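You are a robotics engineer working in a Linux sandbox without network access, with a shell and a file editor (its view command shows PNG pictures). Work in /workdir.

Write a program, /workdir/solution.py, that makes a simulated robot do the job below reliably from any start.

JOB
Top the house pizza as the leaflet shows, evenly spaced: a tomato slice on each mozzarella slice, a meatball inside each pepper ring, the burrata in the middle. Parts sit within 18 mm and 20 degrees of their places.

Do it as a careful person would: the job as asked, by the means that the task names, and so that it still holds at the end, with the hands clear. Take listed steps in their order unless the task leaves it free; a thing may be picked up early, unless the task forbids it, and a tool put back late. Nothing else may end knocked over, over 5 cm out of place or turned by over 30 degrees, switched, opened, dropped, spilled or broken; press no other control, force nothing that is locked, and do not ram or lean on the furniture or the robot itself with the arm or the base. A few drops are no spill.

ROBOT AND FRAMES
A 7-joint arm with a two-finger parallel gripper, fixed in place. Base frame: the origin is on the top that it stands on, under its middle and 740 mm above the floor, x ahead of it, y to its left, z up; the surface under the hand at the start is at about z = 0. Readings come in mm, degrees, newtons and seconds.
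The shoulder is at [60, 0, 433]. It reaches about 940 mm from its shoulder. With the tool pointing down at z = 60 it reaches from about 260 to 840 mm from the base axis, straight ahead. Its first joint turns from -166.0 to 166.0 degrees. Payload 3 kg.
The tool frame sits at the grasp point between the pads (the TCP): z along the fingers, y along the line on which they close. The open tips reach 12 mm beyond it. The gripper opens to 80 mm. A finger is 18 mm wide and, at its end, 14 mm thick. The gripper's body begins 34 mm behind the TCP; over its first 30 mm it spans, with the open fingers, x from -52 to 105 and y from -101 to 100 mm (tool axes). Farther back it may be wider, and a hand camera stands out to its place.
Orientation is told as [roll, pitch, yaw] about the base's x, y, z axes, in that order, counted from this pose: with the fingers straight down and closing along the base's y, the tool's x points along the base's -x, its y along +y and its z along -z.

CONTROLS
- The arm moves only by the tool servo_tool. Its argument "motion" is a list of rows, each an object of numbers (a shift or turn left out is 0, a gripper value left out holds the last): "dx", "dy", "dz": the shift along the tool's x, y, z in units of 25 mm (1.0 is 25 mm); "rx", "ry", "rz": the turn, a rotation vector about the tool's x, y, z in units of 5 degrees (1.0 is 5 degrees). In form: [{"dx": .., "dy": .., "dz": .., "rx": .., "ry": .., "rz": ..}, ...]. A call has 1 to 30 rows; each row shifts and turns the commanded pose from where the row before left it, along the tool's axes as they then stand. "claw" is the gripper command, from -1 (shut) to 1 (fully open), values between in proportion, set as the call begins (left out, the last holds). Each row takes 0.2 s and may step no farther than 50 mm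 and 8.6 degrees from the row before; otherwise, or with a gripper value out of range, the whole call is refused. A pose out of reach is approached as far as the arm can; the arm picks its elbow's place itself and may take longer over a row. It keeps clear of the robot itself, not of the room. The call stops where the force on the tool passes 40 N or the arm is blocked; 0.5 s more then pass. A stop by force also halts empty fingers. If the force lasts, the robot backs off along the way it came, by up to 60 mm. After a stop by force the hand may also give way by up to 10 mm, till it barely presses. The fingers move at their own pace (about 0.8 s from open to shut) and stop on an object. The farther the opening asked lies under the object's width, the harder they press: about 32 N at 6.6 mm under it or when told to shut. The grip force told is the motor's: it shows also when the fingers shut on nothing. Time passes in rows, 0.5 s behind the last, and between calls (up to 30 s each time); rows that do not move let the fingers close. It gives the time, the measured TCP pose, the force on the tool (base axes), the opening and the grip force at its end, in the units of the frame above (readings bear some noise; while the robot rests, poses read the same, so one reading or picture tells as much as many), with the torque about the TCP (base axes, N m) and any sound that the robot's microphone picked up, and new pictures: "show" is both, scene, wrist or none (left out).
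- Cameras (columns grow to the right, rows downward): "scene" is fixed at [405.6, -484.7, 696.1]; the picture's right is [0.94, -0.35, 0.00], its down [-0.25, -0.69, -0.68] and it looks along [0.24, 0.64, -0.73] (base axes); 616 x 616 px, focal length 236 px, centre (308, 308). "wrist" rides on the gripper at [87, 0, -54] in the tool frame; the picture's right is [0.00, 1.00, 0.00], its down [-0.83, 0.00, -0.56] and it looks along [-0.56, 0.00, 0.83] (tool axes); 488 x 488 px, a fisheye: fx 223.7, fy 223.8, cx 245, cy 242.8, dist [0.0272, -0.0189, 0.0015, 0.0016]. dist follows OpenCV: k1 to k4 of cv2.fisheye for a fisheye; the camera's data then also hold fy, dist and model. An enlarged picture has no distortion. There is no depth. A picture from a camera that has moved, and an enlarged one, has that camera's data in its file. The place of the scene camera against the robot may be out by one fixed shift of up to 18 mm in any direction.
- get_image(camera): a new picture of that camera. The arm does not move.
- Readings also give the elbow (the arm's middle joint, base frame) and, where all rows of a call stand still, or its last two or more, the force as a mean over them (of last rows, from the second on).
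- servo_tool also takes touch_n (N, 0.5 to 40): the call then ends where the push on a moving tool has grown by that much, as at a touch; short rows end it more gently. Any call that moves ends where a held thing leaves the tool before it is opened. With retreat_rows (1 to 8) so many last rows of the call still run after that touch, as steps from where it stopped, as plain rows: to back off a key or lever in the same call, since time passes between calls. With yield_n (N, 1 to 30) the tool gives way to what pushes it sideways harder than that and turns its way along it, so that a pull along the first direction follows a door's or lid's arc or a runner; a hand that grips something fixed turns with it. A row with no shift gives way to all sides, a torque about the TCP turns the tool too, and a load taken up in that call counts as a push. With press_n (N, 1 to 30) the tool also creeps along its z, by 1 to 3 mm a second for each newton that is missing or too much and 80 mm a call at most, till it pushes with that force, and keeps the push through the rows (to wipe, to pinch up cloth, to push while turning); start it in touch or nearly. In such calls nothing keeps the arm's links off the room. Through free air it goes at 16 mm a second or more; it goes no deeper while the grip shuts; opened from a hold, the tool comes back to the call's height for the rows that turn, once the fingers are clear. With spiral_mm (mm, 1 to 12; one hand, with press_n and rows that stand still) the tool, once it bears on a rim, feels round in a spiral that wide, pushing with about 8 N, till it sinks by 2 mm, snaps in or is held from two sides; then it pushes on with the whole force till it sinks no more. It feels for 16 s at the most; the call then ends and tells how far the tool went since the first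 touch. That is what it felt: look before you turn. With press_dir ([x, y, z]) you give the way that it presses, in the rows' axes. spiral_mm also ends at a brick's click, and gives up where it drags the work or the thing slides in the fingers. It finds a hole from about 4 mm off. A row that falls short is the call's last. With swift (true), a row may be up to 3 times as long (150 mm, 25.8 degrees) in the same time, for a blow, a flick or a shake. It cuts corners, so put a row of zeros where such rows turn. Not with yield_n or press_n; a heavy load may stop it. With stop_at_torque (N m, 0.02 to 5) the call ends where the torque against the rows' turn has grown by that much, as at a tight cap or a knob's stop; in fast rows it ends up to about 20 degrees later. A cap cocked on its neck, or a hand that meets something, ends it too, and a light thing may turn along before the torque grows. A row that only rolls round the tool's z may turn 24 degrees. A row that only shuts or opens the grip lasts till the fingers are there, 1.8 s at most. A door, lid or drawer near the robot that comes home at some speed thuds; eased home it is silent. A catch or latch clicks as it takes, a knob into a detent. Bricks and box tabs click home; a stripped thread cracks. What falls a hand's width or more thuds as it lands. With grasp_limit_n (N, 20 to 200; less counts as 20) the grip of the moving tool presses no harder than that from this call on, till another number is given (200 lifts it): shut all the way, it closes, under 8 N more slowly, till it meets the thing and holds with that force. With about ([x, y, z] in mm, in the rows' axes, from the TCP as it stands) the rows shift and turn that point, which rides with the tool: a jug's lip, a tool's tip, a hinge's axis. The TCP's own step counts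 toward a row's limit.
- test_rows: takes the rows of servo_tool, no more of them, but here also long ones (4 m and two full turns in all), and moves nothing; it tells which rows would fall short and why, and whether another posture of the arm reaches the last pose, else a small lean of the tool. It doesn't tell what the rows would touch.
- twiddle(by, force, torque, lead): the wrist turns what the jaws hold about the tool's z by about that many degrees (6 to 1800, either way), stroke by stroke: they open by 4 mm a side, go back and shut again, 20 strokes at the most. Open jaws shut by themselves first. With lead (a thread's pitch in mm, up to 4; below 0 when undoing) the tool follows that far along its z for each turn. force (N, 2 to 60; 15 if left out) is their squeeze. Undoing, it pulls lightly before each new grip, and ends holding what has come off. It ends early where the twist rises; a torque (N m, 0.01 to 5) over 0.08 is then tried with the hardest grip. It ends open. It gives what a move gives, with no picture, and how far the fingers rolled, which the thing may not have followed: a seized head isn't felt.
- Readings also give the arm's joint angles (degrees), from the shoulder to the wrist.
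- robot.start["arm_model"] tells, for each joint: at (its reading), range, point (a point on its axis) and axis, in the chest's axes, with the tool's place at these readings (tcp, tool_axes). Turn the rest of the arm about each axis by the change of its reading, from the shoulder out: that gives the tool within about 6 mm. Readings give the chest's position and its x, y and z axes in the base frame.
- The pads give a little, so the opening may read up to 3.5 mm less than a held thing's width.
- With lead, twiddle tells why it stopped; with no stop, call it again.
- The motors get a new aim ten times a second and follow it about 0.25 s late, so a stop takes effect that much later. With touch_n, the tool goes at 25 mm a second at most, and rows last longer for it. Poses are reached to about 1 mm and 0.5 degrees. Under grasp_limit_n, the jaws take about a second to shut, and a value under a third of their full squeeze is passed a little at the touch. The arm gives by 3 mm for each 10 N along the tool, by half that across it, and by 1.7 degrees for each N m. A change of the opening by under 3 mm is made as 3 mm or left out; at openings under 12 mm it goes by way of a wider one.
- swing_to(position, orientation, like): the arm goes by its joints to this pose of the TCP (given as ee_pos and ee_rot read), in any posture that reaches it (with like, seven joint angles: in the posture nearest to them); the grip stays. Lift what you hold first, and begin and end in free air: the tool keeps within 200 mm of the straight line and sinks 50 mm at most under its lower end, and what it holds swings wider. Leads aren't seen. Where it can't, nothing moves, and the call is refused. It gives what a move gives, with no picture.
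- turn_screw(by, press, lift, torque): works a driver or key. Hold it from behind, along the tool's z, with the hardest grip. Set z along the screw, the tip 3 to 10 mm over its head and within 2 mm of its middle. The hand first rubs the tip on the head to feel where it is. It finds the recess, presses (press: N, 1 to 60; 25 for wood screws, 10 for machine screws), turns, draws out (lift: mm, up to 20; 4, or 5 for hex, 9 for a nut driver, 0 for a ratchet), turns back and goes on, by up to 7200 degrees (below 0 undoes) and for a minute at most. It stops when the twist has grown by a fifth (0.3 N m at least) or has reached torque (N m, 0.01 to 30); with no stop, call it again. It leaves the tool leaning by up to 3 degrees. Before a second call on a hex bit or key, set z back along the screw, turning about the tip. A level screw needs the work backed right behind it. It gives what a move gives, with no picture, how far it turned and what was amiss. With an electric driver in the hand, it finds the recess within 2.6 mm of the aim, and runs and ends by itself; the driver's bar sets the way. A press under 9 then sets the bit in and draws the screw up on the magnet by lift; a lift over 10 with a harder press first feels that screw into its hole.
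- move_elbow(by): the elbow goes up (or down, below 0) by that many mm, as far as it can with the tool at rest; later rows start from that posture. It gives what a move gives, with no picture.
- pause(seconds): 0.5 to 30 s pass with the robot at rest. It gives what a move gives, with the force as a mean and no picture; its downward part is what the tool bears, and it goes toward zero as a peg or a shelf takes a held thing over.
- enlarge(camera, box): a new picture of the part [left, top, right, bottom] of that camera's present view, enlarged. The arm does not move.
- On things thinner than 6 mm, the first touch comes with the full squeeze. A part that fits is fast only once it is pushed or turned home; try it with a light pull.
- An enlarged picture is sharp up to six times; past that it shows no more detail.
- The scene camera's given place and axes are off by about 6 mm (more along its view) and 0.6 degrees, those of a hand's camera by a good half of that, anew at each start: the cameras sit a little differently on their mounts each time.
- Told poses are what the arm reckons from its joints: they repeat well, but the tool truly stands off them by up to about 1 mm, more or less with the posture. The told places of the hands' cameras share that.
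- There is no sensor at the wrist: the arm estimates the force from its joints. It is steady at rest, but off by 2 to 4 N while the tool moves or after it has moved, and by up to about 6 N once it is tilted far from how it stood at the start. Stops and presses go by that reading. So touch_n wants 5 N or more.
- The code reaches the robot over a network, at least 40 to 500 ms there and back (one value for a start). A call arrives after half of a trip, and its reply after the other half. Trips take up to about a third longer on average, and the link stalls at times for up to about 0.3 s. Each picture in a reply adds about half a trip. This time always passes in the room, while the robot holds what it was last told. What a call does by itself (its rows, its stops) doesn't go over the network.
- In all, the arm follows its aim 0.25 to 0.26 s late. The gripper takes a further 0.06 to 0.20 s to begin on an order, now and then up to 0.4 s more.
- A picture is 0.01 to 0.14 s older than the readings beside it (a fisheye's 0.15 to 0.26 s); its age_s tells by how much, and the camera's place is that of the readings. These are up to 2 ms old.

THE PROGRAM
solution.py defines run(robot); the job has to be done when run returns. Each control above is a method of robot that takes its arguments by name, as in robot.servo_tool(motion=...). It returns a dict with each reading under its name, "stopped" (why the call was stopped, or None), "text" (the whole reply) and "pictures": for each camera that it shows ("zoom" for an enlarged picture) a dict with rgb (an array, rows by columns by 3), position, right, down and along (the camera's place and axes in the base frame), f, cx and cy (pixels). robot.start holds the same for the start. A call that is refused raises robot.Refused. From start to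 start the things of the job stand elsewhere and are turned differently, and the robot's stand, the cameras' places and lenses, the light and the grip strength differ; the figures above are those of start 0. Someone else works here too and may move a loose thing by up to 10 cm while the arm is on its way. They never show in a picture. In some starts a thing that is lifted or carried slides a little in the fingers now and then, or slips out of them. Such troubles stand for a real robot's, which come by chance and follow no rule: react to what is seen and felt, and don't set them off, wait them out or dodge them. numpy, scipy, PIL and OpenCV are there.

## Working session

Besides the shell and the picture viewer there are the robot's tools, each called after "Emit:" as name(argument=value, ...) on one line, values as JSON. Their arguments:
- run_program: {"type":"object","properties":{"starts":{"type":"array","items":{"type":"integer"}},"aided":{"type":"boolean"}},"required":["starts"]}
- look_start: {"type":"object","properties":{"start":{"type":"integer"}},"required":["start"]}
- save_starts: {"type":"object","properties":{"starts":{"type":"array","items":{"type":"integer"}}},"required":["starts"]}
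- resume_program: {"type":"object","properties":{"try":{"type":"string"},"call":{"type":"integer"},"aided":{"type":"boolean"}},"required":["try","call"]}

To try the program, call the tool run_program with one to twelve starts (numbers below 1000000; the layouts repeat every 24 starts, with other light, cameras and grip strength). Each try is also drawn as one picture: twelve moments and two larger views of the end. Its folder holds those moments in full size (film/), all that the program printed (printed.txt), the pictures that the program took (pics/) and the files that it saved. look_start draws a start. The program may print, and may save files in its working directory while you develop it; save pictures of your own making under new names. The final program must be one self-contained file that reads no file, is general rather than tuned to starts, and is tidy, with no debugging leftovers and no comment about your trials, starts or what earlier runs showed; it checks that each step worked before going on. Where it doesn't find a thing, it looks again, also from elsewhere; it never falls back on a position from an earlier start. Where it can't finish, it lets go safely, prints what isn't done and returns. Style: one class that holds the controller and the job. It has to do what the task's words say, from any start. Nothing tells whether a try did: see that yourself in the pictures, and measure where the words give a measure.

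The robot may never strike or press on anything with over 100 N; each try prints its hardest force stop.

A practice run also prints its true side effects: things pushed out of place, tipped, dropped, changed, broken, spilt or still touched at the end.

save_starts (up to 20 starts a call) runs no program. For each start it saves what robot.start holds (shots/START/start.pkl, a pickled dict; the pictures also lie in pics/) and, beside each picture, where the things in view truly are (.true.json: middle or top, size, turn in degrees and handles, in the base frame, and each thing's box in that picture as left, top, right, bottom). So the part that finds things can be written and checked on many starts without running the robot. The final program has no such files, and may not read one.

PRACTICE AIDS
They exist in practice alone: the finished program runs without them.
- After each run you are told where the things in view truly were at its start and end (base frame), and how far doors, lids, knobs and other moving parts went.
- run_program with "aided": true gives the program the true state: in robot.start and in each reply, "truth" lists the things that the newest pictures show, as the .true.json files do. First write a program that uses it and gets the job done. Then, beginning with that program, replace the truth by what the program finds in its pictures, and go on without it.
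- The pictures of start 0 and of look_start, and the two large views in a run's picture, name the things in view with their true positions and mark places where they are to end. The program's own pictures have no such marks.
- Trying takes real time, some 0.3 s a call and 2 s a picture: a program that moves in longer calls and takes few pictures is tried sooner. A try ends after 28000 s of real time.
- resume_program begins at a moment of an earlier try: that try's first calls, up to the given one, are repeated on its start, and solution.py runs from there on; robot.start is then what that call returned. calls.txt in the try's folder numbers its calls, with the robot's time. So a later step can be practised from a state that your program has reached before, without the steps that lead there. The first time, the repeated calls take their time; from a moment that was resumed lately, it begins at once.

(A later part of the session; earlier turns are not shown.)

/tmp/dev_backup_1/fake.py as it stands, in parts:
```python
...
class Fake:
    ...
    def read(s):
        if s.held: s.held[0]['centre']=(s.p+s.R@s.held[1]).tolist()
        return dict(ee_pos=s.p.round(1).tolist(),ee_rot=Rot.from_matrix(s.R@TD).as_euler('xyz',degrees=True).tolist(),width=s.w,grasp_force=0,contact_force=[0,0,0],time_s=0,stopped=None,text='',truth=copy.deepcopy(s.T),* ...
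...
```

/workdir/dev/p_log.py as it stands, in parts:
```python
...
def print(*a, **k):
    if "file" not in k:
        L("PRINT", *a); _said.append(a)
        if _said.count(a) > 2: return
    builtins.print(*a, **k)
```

Emit:
run_program(starts=[240,1202,3604,4806,7208,9610,12012,24014,48016,72018,96020,120022])

```text
start 240: the program ran to its end; ended at 741 s after 417 calls; force stops 0; side effects: none; picture: runs/031_start240/film.png
truly, at the start (base frame, mm): mozzarella slice middle [537.0, 364.0, 6.0], turned -149.0 degrees; mozzarella slice middle [317.0, 205.0, 18.0], turned 170.0 degrees; mozzarella slice middle [229.0, 206.0, 18.0], turned 129.0 degrees; vine tomato slice middle [452.0, 152.0, 17.0], turned -106.0 degrees; vine tomato slice middle [317.0, 119.0, 17.0], turned 17.0 degrees; vine tomato slice middle [229.0, 118.0, 17.0], turned -129.0 degrees; yellow pepper ring middle [405.0, 597.0, 19.0], turned -133.0 degrees; yellow pepper ring middle [317.0, 596.0, 19.0], turned -49.0 degrees; yellow pepper ring middle [229.0, 598.0, 19.0], turned 87.0 degrees; beef meatball middle [486.0, 647.0, 14.0], turned -61.0 degrees; beef meatball middle [342.0, 689.0, 26.0], turned 108.0 degrees; beef meatball middle [257.0, 716.0, 26.0], turned -139.0 degrees; burrata middle [167.0, 675.0, 34.0], turned 138.0 degrees; sauced pizza middle [305.0, 400.0, 21.0], turned 90.0 degrees; house pizza leaflet middle [110.0, 384.0, 150.0], turned 103.0 degrees; topping board middle [300.0, 400.0, 6.0], turned 90.0 degrees
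truly, at the end (base frame, mm): mozzarella slice middle [233.0, 400.0, 29.0], turned -54.0 degrees; mozzarella slice middle [341.0, 462.0, 29.0], turned 168.0 degrees; mozzarella slice middle [341.0, 338.0, 29.0], turned 88.0 degrees; vine tomato slice middle [232.0, 402.0, 40.0], turned 22.0 degrees; vine tomato slice middle [340.0, 462.0, 40.0], turned 25.0 degrees; vine tomato slice middle [341.0, 337.0, 40.0], turned -129.0 degrees; yellow pepper ring middle [269.0, 337.0, 30.0], turned -175.0 degrees; yellow pepper ring middle [269.0, 462.0, 30.0], turned -20.0 degrees; yellow pepper ring middle [377.0, 400.0, 30.0], turned 87.0 degrees; beef meatball middle [377.0, 401.0, 37.0], turned -58.0 degrees; beef meatball middle [269.0, 462.0, 37.0], turned 138.0 degrees; beef meatball middle [268.0, 337.0, 37.0], turned 163.0 degrees; burrata middle [306.0, 400.0, 45.0], turned 135.0 degrees; sauced pizza middle [305.0, 400.0, 21.0], turned 90.0 degrees; topping board middle [300.0, 400.0, 6.0], turned 90.0 degrees; house pizza leaflet middle [76.0, 385.0, 146.0], turned 93.0 degrees
The pizza is topped.

start 1202: the program ran to its end; ended at 805 s after 440 calls; force stops 0; side effects: none; picture: runs/031_start1202/film.png
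truly, at the start (base frame, mm): mozzarella slice middle [415.0, -43.0, 6.0], turned 169.0 degrees; mozzarella slice middle [298.0, 133.0, 18.0], turned 125.0 degrees; mozzarella slice middle [237.0, 196.0, 18.0], turned 84.0 degrees; vine tomato slice middle [586.0, 146.0, 5.0], turned -170.0 degrees; vine tomato slice middle [286.0, 37.0, 17.0], turned 73.0 degrees; vine tomato slice middle [175.0, 134.0, 17.0], turned -174.0 degrees; yellow pepper ring middle [638.0, 348.0, 19.0], turned -178.0 degrees; yellow pepper ring middle [575.0, 410.0, 19.0], turned -94.0 degrees; yellow pepper ring middle [494.0, 496.0, 19.0], turned -16.0 degrees; beef meatball middle [656.0, 233.0, 14.0], turned 69.0 degrees; beef meatball middle [647.0, 453.0, 26.0], turned -58.0 degrees; beef meatball middle [624.0, 523.0, 26.0], turned 14.0 degrees; burrata middle [549.0, 608.0, 34.0], turned 169.0 degrees; house pizza leaflet middle [202.0, 453.0, 133.0], turned 44.0 degrees; sauced pizza middle [428.0, 279.0, 21.0], turned 45.0 degrees; topping board middle [424.0, 283.0, 6.0], turned 45.0 degrees
truly, at the end (base frame, mm): mozzarella slice middle [376.0, 329.0, 29.0], turned 122.0 degrees; mozzarella slice middle [498.0, 297.0, 29.0], turned 106.0 degrees; mozzarella slice middle [410.0, 210.0, 29.0], turned 85.0 degrees; vine tomato slice middle [376.0, 329.0, 40.0], turned -127.0 degrees; vine tomato slice middle [500.0, 299.0, 40.0], turned 82.0 degrees; vine tomato slice middle [411.0, 211.0, 40.0], turned -176.0 degrees; yellow pepper ring middle [479.0, 228.0, 30.0], turned -100.0 degrees; yellow pepper ring middle [358.0, 260.0, 30.0], turned 36.0 degrees; yellow pepper ring middle [446.0, 348.0, 30.0], turned -29.0 degrees; beef meatball middle [478.0, 228.0, 37.0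], turned 93.0 degrees; beef meatball middle [358.0, 261.0, 37.0], turned -61.0 degrees; beef meatball middle [445.0, 349.0, 37.0], turned 17.0 degrees; burrata middle [428.0, 280.0, 45.0], turned 168.0 degrees; sauced pizza middle [428.0, 279.0, 21.0], turned 45.0 degrees; topping board middle [424.0, 283.0, 6.0], turned 45.0 degrees; house pizza leaflet middle [202.0, 453.0, 133.0], turned 44.0 degrees
Setback: the tomato is not between the fingers.
Setback: the tomato is not in the hand.
The pizza is topped.

start 3604: the program ran to its end; ended at 661 s after 379 calls; force stops 0; side effects: none; picture: runs/031_start3604/film.png
truly, at the start (base frame, mm): mozzarella slice middle [515.0, 546.0, 6.0], turned 51.0 degrees; mozzarella slice middle [317.0, 305.0, 18.0], turned 170.0 degrees; mozzarella slice middle [229.0, 306.0, 18.0], turned 129.0 degrees; vine tomato slice middle [397.0, 204.0, 17.0], turned 148.0 degrees; vine tomato slice middle [317.0, 219.0, 17.0], turned 17.0 degrees; vine tomato slice middle [242.0, 203.0, 17.0], turned -147.0 degrees; yellow pepper ring middle [405.0, 697.0, 19.0], turned -133.0 degrees; yellow pepper ring middle [317.0, 696.0, 19.0], turned -50.0 degrees; yellow pepper ring middle [229.0, 698.0, 19.0], turned 87.0 degrees; beef meatball middle [486.0, 680.0, 14.0], turned 120.0 degrees; beef meatball middle [342.0, 791.0, 26.0], turned 28.0 degrees; beef meatball middle [284.0, 802.0, 26.0], turned -144.0 degrees; burrata middle [121.0, 768.0, 25.0], turned 71.0 degrees; house pizza leaflet middle [17.0, 496.0, 133.0], turned 92.0 degrees; sauced pizza middle [305.0, 500.0, 21.0], turned 90.0 degrees; topping board middle [300.0, 500.0, 6.0], turned 90.0 degrees
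truly, at the end (base frame, mm): mozzarella slice middle [341.0, 561.0, 29.0], turned 52.0 degrees; mozzarella slice middle [342.0, 436.0, 29.0], turned -177.0 degrees; mozzarella slice middle [234.0, 498.0, 29.0], turned 62.0 degrees; vine tomato slice middle [234.0, 497.0, 40.0], turned 88.0 degrees; vine tomato slice middle [342.0, 560.0, 40.0], turned 10.0 degrees; vine tomato slice middle [342.0, 434.0, 40.0], turned 175.0 degrees; yellow pepper ring middle [378.0, 499.0, 30.0], turned -133.0 degrees; yellow pepper ring middle [270.0, 561.0, 30.0], turned -27.0 degrees; yellow pepper ring middle [270.0, 436.0, 30.0], turned 42.0 degrees; beef meatball middle [271.0, 436.0, 37.0], turned 120.0 degrees; beef meatball middle [271.0, 558.0, 37.0], turned -81.0 degrees; beef meatball middle [379.0, 498.0, 37.0], turned -162.0 degrees; burrata middle [301.0, 499.0, 45.0], turned 69.0 degrees; sauced pizza middle [305.0, 500.0, 21.0], turned 90.0 degrees; topping board middle [300.0, 500.0, 6.0], turned 90.0 degrees; house pizza leaflet middle [17.0, 496.0, 133.0], turned 92.0 degrees
The pizza is topped.

start 4806: the program ran to its end; ended at 643 s after 390 calls; force stops 0; side effects: none; picture: runs/031_start4806/film.png
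truly, at the start (base frame, mm): mozzarella slice middle [475.0, 186.0, 13.0], turned 131.0 degrees; mozzarella slice middle [317.0, 205.0, 18.0], turned 170.0 degrees; mozzarella slice middle [229.0, 206.0, 18.0], turned 129.0 degrees; vine tomato slice middle [609.0, 162.0, 5.0], turned -121.0 degrees; vine tomato slice middle [369.0, 83.0, 17.0], turned -64.0 degrees; vine tomato slice middle [229.0, 118.0, 17.0], turned -129.0 degrees; yellow pepper ring middle [405.0, 597.0, 19.0], turned -133.0 degrees; yellow pepper ring middle [317.0, 596.0, 19.0], turned -50.0 degrees; yellow pepper ring middle [235.0, 609.0, 19.0], turned -93.0 degrees; beef meatball middle [493.0, 545.0, 14.0], turned -88.0 degrees; beef meatball middle [337.0, 678.0, 26.0], turned -13.0 degrees; beef meatball middle [275.0, 669.0, 26.0], turned 168.0 degrees; burrata middle [174.0, 706.0, 34.0], turned -41.0 degrees; house pizza leaflet middle [22.0, 448.0, 133.0], turned 89.0 degrees; sauced pizza middle [305.0, 400.0, 21.0], turned 90.0 degrees; topping board middle [300.0, 400.0, 6.0], turned 90.0 degrees
truly, at the end (base frame, mm): mozzarella slice middle [340.0, 337.0, 29.0], turned 96.0 degrees; mozzarella slice middle [230.0, 401.0, 29.0], turned 125.0 degrees; mozzarella slice middle [340.0, 464.0, 29.0], turned 131.0 degrees; vine tomato slice middle [340.0, 464.0, 40.0], turned -107.0 degrees; vine tomato slice middle [229.0, 403.0, 40.0], turned -55.0 degrees; vine tomato slice middle [340.0, 338.0, 40.0], turned -136.0 degrees; yellow pepper ring middle [267.0, 463.0, 30.0], turned -102.0 degrees; yellow pepper ring middle [267.0, 338.0, 30.0], turned -86.0 degrees; yellow pepper ring middle [375.0, 401.0, 30.0], turned 162.0 degrees; beef meatball middle [374.0, 401.0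, 37.0], turned -85.0 degrees; beef meatball middle [265.0, 337.0, 37.0], turned -13.0 degrees; beef meatball middle [267.0, 462.0, 37.0], turned 171.0 degrees; burrata middle [304.0, 400.0, 45.0], turned -40.0 degrees; sauced pizza middle [305.0, 400.0, 21.0], turned 90.0 degrees; topping board middle [300.0, 400.0, 6.0], turned 90.0 degrees; house pizza leaflet middle [22.0, 448.0, 133.0], turned 89.0 degrees
Setback: the ring is not in the hand.
The pizza is topped.

start 7208: the program ran to its end; ended at 603 s after 387 calls; force stops 0; side effects: none; picture: runs/031_start7208/film.png
truly, at the start (base frame, mm): mozzarella slice middle [405.0, 206.0, 18.0], turned -24.0 degrees; mozzarella slice middle [317.0, 205.0, 18.0], turned 170.0 degrees; mozzarella slice middle [229.0, 206.0, 18.0], turned 129.0 degrees; vine tomato slice middle [520.0, 283.0, 5.0], turned 150.0 degrees; vine tomato slice middle [317.0, 119.0, 17.0], turned 17.0 degrees; vine tomato slice middle [240.0, 110.0, 17.0], turned 31.0 degrees; yellow pepper ring middle [428.0, 592.0, 19.0], turned 9.0 degrees; yellow pepper ring middle [350.0, 581.0, 19.0], turned -89.0 degrees; yellow pepper ring middle [193.0, 608.0, 19.0], turned -20.0 degrees; beef meatball middle [495.0, 656.0, 14.0], turned 85.0 degrees; beef meatball middle [337.0, 678.0, 26.0], turned -13.0 degrees; beef meatball middle [201.0, 687.0, 26.0], turned -149.0 degrees; burrata middle [121.0, 707.0, 25.0], turned -17.0 degrees; sauced pizza middle [305.0, 400.0, 21.0], turned 90.0 degrees; topping board middle [300.0, 400.0, 6.0], turned 90.0 degrees
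truly, at the end (base frame, mm): mozzarella slice middle [232.0, 401.0, 29.0], turned -65.0 degrees; mozzarella slice middle [340.0, 337.0, 29.0], turned -162.0 degrees; mozzarella slice middle [339.0, 463.0, 29.0], turned 128.0 degrees; vine tomato slice middle [339.0, 337.0, 40.0], turned -150.0 degrees; vine tomato slice middle [338.0, 462.0, 40.0], turned 25.0 degrees; vine tomato slice middle [231.0, 401.0, 40.0], turned 29.0 degrees; yellow pepper ring middle [268.0, 462.0, 30.0], turned 39.0 degrees; yellow pepper ring middle [376.0, 400.0, 30.0], turned -156.0 degrees; yellow pepper ring middle [268.0, 338.0, 30.0], turned -80.0 degrees; beef meatball middle [375.0, 401.0, 37.0], turned 88.0 degrees; beef meatball middle [267.0, 337.0, 37.0], turned -15.0 degrees; beef meatball middle [268.0, 463.0, 37.0], turned -152.0 degrees; burrata middle [306.0, 397.0, 45.0], turned -21.0 degrees; sauced pizza middle [305.0, 400.0, 21.0], turned 90.0 degrees; topping board middle [300.0, 400.0, 6.0], turned 90.0 degrees; house pizza leaflet middle [8.0, 481.0, 133.0], turned 89.0 degrees
The pizza is topped.

start 9610: the program ran to its end; ended at 679 s after 448 calls; force stops 0; side effects: none; picture: runs/031_start9610/film.png
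truly, at the start (base frame, mm): mozzarella slice middle [419.0, 129.0, 18.0], turned 118.0 degrees; mozzarella slice middle [317.0, 155.0, 18.0], turned 170.0 degrees; mozzarella slice middle [229.0, 156.0, 18.0], turned 129.0 degrees; vine tomato slice middle [502.0, 180.0, 5.0], turned 27.0 degrees; vine tomato slice middle [398.0, 44.0, 17.0], turned 109.0 degrees; vine tomato slice middle [229.0, 68.0, 17.0], turned -129.0 degrees; yellow pepper ring middle [405.0, 547.0, 19.0], turned -133.0 degrees; yellow pepper ring middle [317.0, 546.0, 19.0], turned -50.0 degrees; yellow pepper ring middle [229.0, 548.0, 19.0], turned 87.0 degrees; beef meatball middle [476.0, 533.0, 14.0], turned -116.0 degrees; beef meatball middle [337.0, 628.0, 26.0], turned -13.0 degrees; beef meatball middle [109.0, 645.0, 15.0], turned -101.0 degrees; burrata middle [195.0, 630.0, 34.0], turned 90.0 degrees; sauced pizza middle [305.0, 350.0, 21.0], turned 90.0 degrees; topping board middle [300.0, 350.0, 6.0], turned 90.0 degrees
truly, at the end (base frame, mm): mozzarella slice middle [340.0, 288.0, 29.0], turned 161.0 degrees; mozzarella slice middle [233.0, 351.0, 29.0], turned 134.0 degrees; mozzarella slice middle [340.0, 414.0, 29.0], turned 127.0 degrees; vine tomato slice middle [339.0, 414.0, 40.0], turned 29.0 degrees; vine tomato slice middle [232.0, 352.0, 40.0], turned 126.0 degrees; vine tomato slice middle [339.0, 288.0, 40.0], turned -166.0 degrees; yellow pepper ring middle [269.0, 412.0, 30.0], turned -103.0 degrees; yellow pepper ring middle [377.0, 351.0, 30.0], turned 33.0 degrees; yellow pepper ring middle [267.0, 287.0, 30.0], turned 42.0 degrees; beef meatball middle [378.0, 352.0, 37.0], turned -116.0 degrees; beef meatball middle [266.0, 287.0, 37.0],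 turned -14.0 degrees; beef meatball middle [267.0, 413.0, 37.0], turned -37.0 degrees; burrata middle [305.0, 349.0, 45.0], turned 93.0 degrees; sauced pizza middle [305.0, 350.0, 21.0], turned 90.0 degrees; topping board middle [300.0, 350.0, 6.0], turned 90.0 degrees; house pizza leaflet middle [-13.0, 554.0, 133.0], turned 94.0 degrees
The pizza is topped.

start 12012: the program ran to its end; ended at 559 s after 375 calls; force stops 0; side effects: none; picture: runs/031_start12012/film.png
truly, at the start (base frame, mm): mozzarella slice middle [454.0, 279.0, 6.0], turned -44.0 degrees; mozzarella slice middle [267.0, 205.0, 18.0], turned 170.0 degrees; mozzarella slice middle [179.0, 206.0, 18.0], turned 129.0 degrees; vine tomato slice middle [362.0, 138.0, 17.0], turned -96.0 degrees; vine tomato slice middle [279.0, 106.0, 17.0], turned 4.0 degrees; vine tomato slice middle [213.0, 82.0, 17.0], turned -72.0 degrees; yellow pepper ring middle [355.0, 597.0, 19.0], turned -133.0 degrees; yellow pepper ring middle [267.0, 596.0, 19.0], turned -50.0 degrees; yellow pepper ring middle [179.0, 598.0, 19.0], turned 87.0 degrees; beef meatball middle [432.0, 654.0, 14.0], turned 13.0 degrees; beef meatball middle [287.0, 678.0, 26.0], turned -13.0 degrees; beef meatball middle [219.0, 682.0, 26.0], turned -126.0 degrees; burrata middle [119.0, 707.0, 34.0], turned -80.0 degrees; house pizza leaflet middle [-30.0, 437.0, 133.0], turned 93.0 degrees; sauced pizza middle [255.0, 400.0, 21.0], turned 90.0 degrees; topping board middle [250.0, 400.0, 6.0], turned 90.0 degrees
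truly, at the end (base frame, mm): mozzarella slice middle [182.0, 400.0, 29.0], turned -80.0 degrees; mozzarella slice middle [289.0, 338.0, 29.0], turned -156.0 degrees; mozzarella slice middle [290.0, 461.0, 29.0], turned 129.0 degrees; vine tomato slice middle [289.0, 461.0, 40.0], turned -88.0 degrees; vine tomato slice middle [182.0, 399.0, 40.0], turned -1.0 degrees; vine tomato slice middle [289.0, 337.0, 40.0], turned -107.0 degrees; yellow pepper ring middle [218.0, 461.0, 30.0], turned -103.0 degrees; yellow pepper ring middle [219.0, 338.0, 30.0], turned -85.0 degrees; yellow pepper ring middle [326.0, 400.0, 30.0], turned 154.0 degrees; beef meatball middle [326.0, 398.0, 37.0], turned 13.0 degrees; beef meatball middle [217.0, 461.0, 37.0], turned -16.0 degrees; beef meatball middle [218.0, 338.0, 37.0], turned -122.0 degrees; burrata middle [255.0, 399.0, 45.0], turned -94.0 degrees; sauced pizza middle [255.0, 400.0, 21.0], turned 90.0 degrees; topping board middle [250.0, 400.0, 6.0], turned 90.0 degrees; house pizza leaflet middle [-30.0, 437.0, 133.0], turned 93.0 degrees
Setback: the burrata is not as it seemed.
The pizza is topped.

start 24014: the program ran to its end; ended at 730 s after 395 calls; force stops 0; side effects: none; picture: runs/031_start24014/film.png
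truly, at the start (base frame, mm): mozzarella slice middle [670.0, 492.0, 18.0], turned -33.0 degrees; mozzarella slice middle [692.0, 362.0, 18.0], turned -55.0 degrees; mozzarella slice middle [753.0, 299.0, 18.0], turned -96.0 degrees; vine tomato slice middle [460.0, 499.0, 5.0], turned 107.0 degrees; vine tomato slice middle [719.0, 439.0, 17.0], turned 141.0 degrees; vine tomato slice middle [815.0, 361.0, 17.0], turned 6.0 degrees; yellow pepper ring middle [352.0, 147.0, 19.0], turned 2.0 degrees; yellow pepper ring middle [415.0, 85.0, 19.0], turned 85.0 degrees; yellow pepper ring middle [476.0, 22.0, 19.0], turned -138.0 degrees; beef meatball middle [313.0, 216.0, 14.0], turned -123.0 degrees; beef meatball middle [343.0, 42.0, 26.0], turned 122.0 degrees; beef meatball middle [405.0, -11.0, 26.0], turned -112.0 degrees; burrata middle [473.0, -127.0, 26.0], turned -59.0 degrees; sauced pizza middle [562.0, 216.0, 21.0], turned -135.0 degrees; topping board middle [566.0, 212.0, 6.0], turned -135.0 degrees
truly, at the end (base frame, mm): mozzarella slice middle [493.0, 198.0, 29.0], turned -34.0 degrees; mozzarella slice middle [615.0, 165.0, 29.0], turned -1.0 degrees; mozzarella slice middle [582.0, 286.0, 29.0], turned -95.0 degrees; vine tomato slice middle [616.0, 164.0, 40.0], turned 108.0 degrees; vine tomato slice middle [493.0, 198.0, 40.0], turned 143.0 degrees; vine tomato slice middle [582.0, 287.0, 40.0], turned -53.0 degrees; yellow pepper ring middle [545.0, 144.0, 30.0], turned 20.0 degrees; yellow pepper ring middle [514.0, 267.0, 30.0], turned 171.0 degrees; yellow pepper ring middle [631.0, 234.0, 30.0], turned -150.0 degrees; beef meatball middle [513.0, 268.0, 37.0], turned -121.0 degrees; beef meatball middle [544.0, 145.0, 37.0],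 turned 120.0 degrees; beef meatball middle [631.0, 234.0, 37.0], turned -111.0 degrees; burrata middle [567.0, 213.0, 45.0], turned -62.0 degrees; sauced pizza middle [562.0, 216.0, 21.0], turned -135.0 degrees; topping board middle [566.0, 212.0, 6.0], turned -135.0 degrees; house pizza leaflet middle [792.0, 30.0, 133.0], turned -134.0 degrees
The pizza is topped.

start 48016: the program ran to its end; ended at 589 s after 391 calls; force stops 0; side effects: none; picture: runs/031_start48016/film.png
truly, at the start (base frame, mm): mozzarella slice middle [362.0, -54.0, 18.0], turned 119.0 degrees; mozzarella slice middle [369.0, 62.0, 18.0], turned 125.0 degrees; mozzarella slice middle [307.0, 125.0, 18.0], turned 84.0 degrees; vine tomato slice middle [550.0, -129.0, 5.0], turned 132.0 degrees; vine tomato slice middle [308.0, 2.0, 17.0], turned -28.0 degrees; vine tomato slice middle [220.0, 36.0, 17.0], turned -25.0 degrees; yellow pepper ring middle [708.0, 277.0, 19.0], turned -178.0 degrees; yellow pepper ring middle [646.0, 339.0, 19.0], turned -94.0 degrees; yellow pepper ring middle [584.0, 402.0, 19.0], turned 42.0 degrees; beef meatball middle [815.0, 268.0, 14.0], turned -149.0 degrees; beef meatball middle [718.0, 383.0, 26.0], turned -58.0 degrees; beef meatball middle [580.0, 540.0, 14.0], turned 153.0 degrees; burrata middle [619.0, 484.0, 34.0], turned 45.0 degrees; house pizza leaflet middle [295.0, 405.0, 133.0], turned 46.0 degrees; sauced pizza middle [498.0, 209.0, 21.0], turned 45.0 degrees; topping board middle [495.0, 212.0, 6.0], turned 45.0 degrees
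truly, at the end (base frame, mm): mozzarella slice middle [447.0, 261.0, 29.0], turned 73.0 degrees; mozzarella slice middle [566.0, 228.0, 29.0], turned 116.0 degrees; mozzarella slice middle [479.0, 140.0, 29.0], turned 84.0 degrees; vine tomato slice middle [446.0, 263.0, 40.0], turned 129.0 degrees; vine tomato slice middle [477.0, 140.0, 40.0], turned -20.0 degrees; vine tomato slice middle [566.0, 230.0, 40.0], turned -21.0 degrees; yellow pepper ring middle [550.0, 158.0, 30.0], turned -92.0 degrees; yellow pepper ring middle [516.0, 279.0, 30.0], turned -76.0 degrees; yellow pepper ring middle [427.0, 192.0, 30.0], turned -14.0 degrees; beef meatball middle [550.0, 159.0, 37.0], turned -152.0 degrees; beef meatball middle [426.0, 192.0, 37.0], turned -58.0 degrees; beef meatball middle [516.0, 281.0, 37.0], turned 139.0 degrees; burrata middle [498.0, 208.0, 45.0], turned 44.0 degrees; sauced pizza middle [498.0, 209.0, 21.0], turned 45.0 degrees; topping board middle [495.0, 212.0, 6.0], turned 45.0 degrees; house pizza leaflet middle [295.0, 405.0, 133.0], turned 46.0 degrees
The pizza is topped.

start 72018: the program ran to its end; ended at 715 s after 421 calls; force stops 0; side effects: none; picture: runs/031_start72018/film.png
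truly, at the start (base frame, mm): mozzarella slice middle [397.0, 166.0, 18.0], turned 157.0 degrees; mozzarella slice middle [317.0, 205.0, 18.0], turned 170.0 degrees; mozzarella slice middle [229.0, 206.0, 18.0], turned 129.0 degrees; vine tomato slice middle [474.0, 126.0, 11.0], turned 163.0 degrees; vine tomato slice middle [317.0, 119.0, 17.0], turned 17.0 degrees; vine tomato slice middle [229.0, 118.0, 17.0], turned -129.0 degrees; yellow pepper ring middle [405.0, 597.0, 19.0], turned -133.0 degrees; yellow pepper ring middle [317.0, 596.0, 19.0], turned -50.0 degrees; yellow pepper ring middle [229.0, 598.0, 19.0], turned 87.0 degrees; beef meatball middle [493.0, 652.0, 14.0], turned -146.0 degrees; beef meatball middle [337.0, 678.0, 26.0], turned -13.0 degrees; beef meatball middle [272.0, 672.0, 26.0], turned -120.0 degrees; burrata middle [166.0, 673.0, 34.0], turned -57.0 degrees; house pizza leaflet middle [13.0, 467.0, 133.0], turned 88.0 degrees; sauced pizza middle [305.0, 400.0, 21.0], turned 90.0 degrees; topping board middle [300.0, 400.0, 6.0], turned 90.0 degrees
truly, at the end (base frame, mm): mozzarella slice middle [341.0, 337.0, 29.0], turned -163.0 degrees; mozzarella slice middle [233.0, 400.0, 29.0], turned 125.0 degrees; mozzarella slice middle [343.0, 461.0, 29.0], turned 130.0 degrees; vine tomato slice middle [233.0, 399.0, 40.0], turned 156.0 degrees; vine tomato slice middle [344.0, 461.0, 40.0], turned 26.0 degrees; vine tomato slice middle [342.0, 336.0, 40.0], turned -160.0 degrees; yellow pepper ring middle [378.0, 399.0, 30.0], turned -36.0 degrees; yellow pepper ring middle [270.0, 462.0, 30.0], turned -26.0 degrees; yellow pepper ring middle [269.0, 337.0, 30.0], turned 42.0 degrees; beef meatball middle [378.0, 400.0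, 37.0], turned -148.0 degrees; beef meatball middle [271.0, 337.0, 37.0], turned -14.0 degrees; beef meatball middle [272.0, 462.0, 37.0], turned -116.0 degrees; burrata middle [304.0, 400.0, 45.0], turned -57.0 degrees; sauced pizza middle [305.0, 400.0, 21.0], turned 90.0 degrees; topping board middle [300.0, 400.0, 6.0], turned 90.0 degrees; house pizza leaflet middle [13.0, 467.0, 133.0], turned 88.0 degrees
Setback: the fingers met something at the mozzarella.
Setback: the mozzarella is not in the hand.
The pizza is topped.

start 96020: the program ran to its end; ended at 561 s after 367 calls; force stops 0; side effects: none; picture: runs/031_start96020/film.png
truly, at the start (base frame, mm): mozzarella slice middle [477.0, 258.0, 12.0], turned 126.0 degrees; mozzarella slice middle [317.0, 255.0, 18.0], turned 170.0 degrees; mozzarella slice middle [229.0, 256.0, 18.0], turned 129.0 degrees; vine tomato slice middle [392.0, 220.0, 17.0], turned 171.0 degrees; vine tomato slice middle [326.0, 133.0, 17.0], turned -63.0 degrees; vine tomato slice middle [253.0, 151.0, 17.0], turned 136.0 degrees; yellow pepper ring middle [405.0, 647.0, 19.0], turned -133.0 degrees; yellow pepper ring middle [317.0, 646.0, 19.0], turned -50.0 degrees; yellow pepper ring middle [229.0, 648.0, 19.0], turned 87.0 degrees; beef meatball middle [500.0, 595.0, 14.0], turned 179.0 degrees; beef meatball middle [337.0, 728.0, 26.0], turned -13.0 degrees; beef meatball middle [215.0, 736.0, 26.0], turned -171.0 degrees; burrata middle [128.0, 734.0, 27.0], turned -77.0 degrees; sauced pizza middle [305.0, 450.0, 21.0], turned 90.0 degrees; topping board middle [300.0, 450.0, 6.0], turned 90.0 degrees; house pizza leaflet middle [-21.0, 601.0, 133.0], turned 96.0 degrees
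truly, at the end (base frame, mm): mozzarella slice middle [340.0, 388.0, 29.0], turned 92.0 degrees; mozzarella slice middle [231.0, 449.0, 29.0], turned 119.0 degrees; mozzarella slice middle [340.0, 512.0, 29.0], turned 130.0 degrees; vine tomato slice middle [230.0, 449.0, 40.0], turned 111.0 degrees; vine tomato slice middle [340.0, 389.0, 40.0], turned -49.0 degrees; vine tomato slice middle [340.0, 512.0, 40.0], turned 144.0 degrees; yellow pepper ring middle [377.0, 450.0, 30.0], turned -42.0 degrees; yellow pepper ring middle [269.0, 512.0, 30.0], turned -26.0 degrees; yellow pepper ring middle [267.0, 386.0, 30.0], turned 42.0 degrees; beef meatball middle [266.0, 386.0, 37.0], turned -179.0 degrees; beef meatball middle [269.0, 513.0, 37.0], turned -14.0 degrees; beef meatball middle [377.0, 450.0, 37.0], turned -164.0 degrees; burrata middle [303.0, 451.0, 45.0], turned -74.0 degrees; sauced pizza middle [305.0, 450.0, 21.0], turned 90.0 degrees; topping board middle [300.0, 450.0, 6.0], turned 90.0 degrees; house pizza leaflet middle [-21.0, 601.0, 133.0], turned 96.0 degrees
The pizza is topped.

start 120022: the program ran to its end; ended at 547 s after 363 calls; force stops 0; side effects: none; picture: runs/031_start120022/film.png
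truly, at the start (base frame, mm): mozzarella slice middle [580.0, -159.0, 6.0], turned -136.0 degrees; mozzarella slice middle [440.0, -9.0, 18.0], turned 125.0 degrees; mozzarella slice middle [378.0, 54.0, 18.0], turned 84.0 degrees; vine tomato slice middle [677.0, -60.0, 5.0], turned 112.0 degrees; vine tomato slice middle [379.0, -69.0, 17.0], turned -28.0 degrees; vine tomato slice middle [301.0, -37.0, 17.0], turned -179.0 degrees; yellow pepper ring middle [795.0, 212.0, 19.0], turned -134.0 degrees; yellow pepper ring middle [716.0, 268.0, 19.0], turned -94.0 degrees; yellow pepper ring middle [638.0, 378.0, 19.0], turned 3.0 degrees; beef meatball middle [880.0, 178.0, 14.0], turned -73.0 degrees; beef meatball middle [788.0, 312.0, 26.0], turned -58.0 degrees; beef meatball middle [761.0, 383.0, 26.0], turned 64.0 degrees; burrata middle [716.0, 435.0, 34.0], turned 49.0 degrees; house pizza leaflet middle [374.0, 356.0, 133.0], turned 44.0 degrees; sauced pizza middle [569.0, 138.0, 21.0], turned 45.0 degrees; topping board middle [566.0, 142.0, 6.0], turned 45.0 degrees
truly, at the end (base frame, mm): mozzarella slice middle [638.0, 156.0, 29.0], turned -133.0 degrees; mozzarella slice middle [518.0, 188.0, 29.0], turned 71.0 degrees; mozzarella slice middle [551.0, 68.0, 29.0], turned 100.0 degrees; vine tomato slice middle [638.0, 156.0, 40.0], turned 107.0 degrees; vine tomato slice middle [518.0, 187.0, 40.0], turned -85.0 degrees; vine tomato slice middle [551.0, 67.0, 40.0], turned -171.0 degrees; yellow pepper ring middle [588.0, 208.0, 30.0], turned -107.0 degrees; yellow pepper ring middle [619.0, 87.0, 30.0], turned -8.0 degrees; yellow pepper ring middle [500.0, 119.0, 30.0], turned -77.0 degrees; beef meatball middle [587.0, 207.0, 37.0],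 turned -171.0 degrees; beef meatball middle [501.0, 118.0, 37.0], turned -58.0 degrees; beef meatball middle [619.0, 86.0, 37.0], turned 66.0 degrees; burrata middle [569.0, 137.0, 45.0], turned 47.0 degrees; sauced pizza middle [569.0, 138.0, 21.0], turned 45.0 degrees; topping board middle [566.0, 142.0, 6.0], turned 45.0 degrees; house pizza leaflet middle [374.0, 356.0, 133.0], turned 44.0 degrees
The pizza is topped.
```

```bash
cd /workdir/dev && cat > meas.py <<'E'
import numpy as np,sys
# start: pizza x y, bearing of the plan's top, then 3 mozzarella, 3 tomato, 3 ring, 3 meatball, burrata (true ends)
def check(text):
    for line in text.strip().split('\n'):
        s,*v=line.split(); v=np.array(v,float); P,top,X=v[:2],v[2],v[3:].reshape(13,2)
        pl=lambda a:P+72*np.array([np.cos(np.radians(top+a)),np.sin(np.radians(top+a))])
        A=np.array([pl(a) for a in(0,120,240)]);B=np.array([pl(a) for a in(60,180,300)])
        def e(Y,T):
            d=np.linalg.norm(Y[:,None]-T[None],axis=2); assert sorted(d.argmin(1))==[0,1,2]; return d.min(1).max()
        print(s,'mozz %.1f tomato %.1f ring %.1f meatball %.1f burrata %.1f | tomato on mozz %.1f, ball in ring %.1f'%(e(X[:3],A),e(X[3:6],A),e(X[6:9],B),e(X[9:12],B),np.linalg.norm(X[12]-P),e(X[3:6],X[:3]),e(X[9:12],X[6:9])))
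check(sys.stdin.read())
E
python meas.py <<'E'
240 305 400 180 233 400 341 462 341 338 232 402 340 462 341 337 269 337 269 462 377 400 377 401 269 462 268 337 306 400
1202 428 279 135 376 329 498 297 410 210 376 329 500 299 411 211 479 228 358 260 446 348 478 228 358 261 445 349 428 280
3604 305 500 180 341 561 342 436 234 498 234 497 342 560 342 434 378 499 270 561 270 436 271 436 271 558 379 498 301 499
4806 305 400 180 340 337 230 401 340 464 340 464 229 403 340 338 267 463 267 338 375 401 374 401 265 337 267 462 304 400
7208 305 400 180 232 401 340 337 339 463 339 337 338 462 231 401 268 462 376 400 268 338 375 401 267 337 268 463 306 397
9610 305 350 180 340 288 233 351 340 414 339 414 232 352 339 288 269 412 377 351 267 287 378 352 266 287 267 413 305 349
12012 255 400 180 182 400 289 338 290 461 289 461 182 399 289 337 218 461 219 338 326 400 326 398 217 461 218 338 255 399
24014 562 216 -45 493 198 615 165 582 286 616 164 493 198 582 287 545 144 514 267 631 234 513 268 544 145 631 234 567 213
48016 498 209 135 447 261 566 228 479 140 446 263 477 140 566 230 550 158 516 279 427 192 550 159 426 192 516 281 498 208
72018 305 400 180 341 337 233 400 343 461 233 399 344 461 342 336 378 399 270 462 269 337 378 400 271 337 272 462 304 400
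96020 305 450 180 340 388 231 449 340 512 230 449 340 389 340 512 377 450 269 512 267 386 266 386 269 513 377 450 303 451
120022 569 138 135 638 156 518 188 551 68 638 156 518 187 551 67 588 208 619 87 500 119 587 207 501 118 619 86 569 137
E
python - <<'E'
import glob,cv2,numpy as np
T=[]
for s in (240,1202,3604,4806,7208,9610,12012,24014,48016,72018,96020,120022):
    f=sorted(glob.glob(f'/workdir/runs/031_start{s}/pics/*_wrist.png'))[-1]
    im=cv2.imread(f)[0:290,84:404].copy(); cv2.putText(im,str(s),(4,282),0,0.6,(0,255,255),2); T.append(im)
cv2.imwrite('/workdir/dev/m.png',np.vstack([np.hstack(T[i:i+4]) for i in(0,4,8)]))
E
ls ../runs/031_start1202
```

```text
240 mozz 0.4 tomato 2.2 ring 0.6 meatball 1.2 burrata 1.0 | tomato on mozz 2.2, ball in ring 1.0
1202 mozz 1.4 tomato 2.8 ring 0.8 meatball 1.7 burrata 1.0 | tomato on mozz 2.8, ball in ring 1.4
3604 mozz 2.2 tomato 3.8 ring 1.9 meatball 4.8 burrata 4.1 | tomato on mozz 2.0, ball in ring 3.2
4806 mozz 3.2 tomato 5.0 ring 2.2 meatball 4.1 burrata 1.0 | tomato on mozz 2.2, ball in ring 2.2
7208 mozz 2.1 tomato 3.0 ring 1.1 meatball 2.2 burrata 3.2 | tomato on mozz 1.4, ball in ring 1.4
9610 mozz 1.9 tomato 2.6 ring 2.1 meatball 3.1 burrata 1.0 | tomato on mozz 1.4, ball in ring 2.2
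12012 mozz 2.0 tomato 2.4 ring 1.7 meatball 2.4 burrata 1.0 | tomato on mozz 1.0, ball in ring 2.0
24014 mozz 2.1 tomato 3.3 ring 2.9 meatball 2.2 burrata 5.8 | tomato on mozz 1.4, ball in ring 1.4
48016 mozz 1.6 tomato 3.3 ring 2.2 meatball 2.9 burrata 1.0 | tomato on mozz 2.2, ball in ring 2.0
72018 mozz 2.4 tomato 3.3 ring 1.4 meatball 3.0 burrata 1.0 | tomato on mozz 1.4, ball in ring 2.0
96020 mozz 2.2 tomato 3.2 ring 2.6 meatball 3.4 burrata 2.2 | tomato on mozz 1.0, ball in ring 1.0
120022 mozz 0.9 tomato 1.9 ring 0.9 meatball 2.1 burrata 1.0 | tomato on mozz 1.0, ball in ring 1.4
calls.txt
film
film.png
pics
printed.txt
solution.py
```

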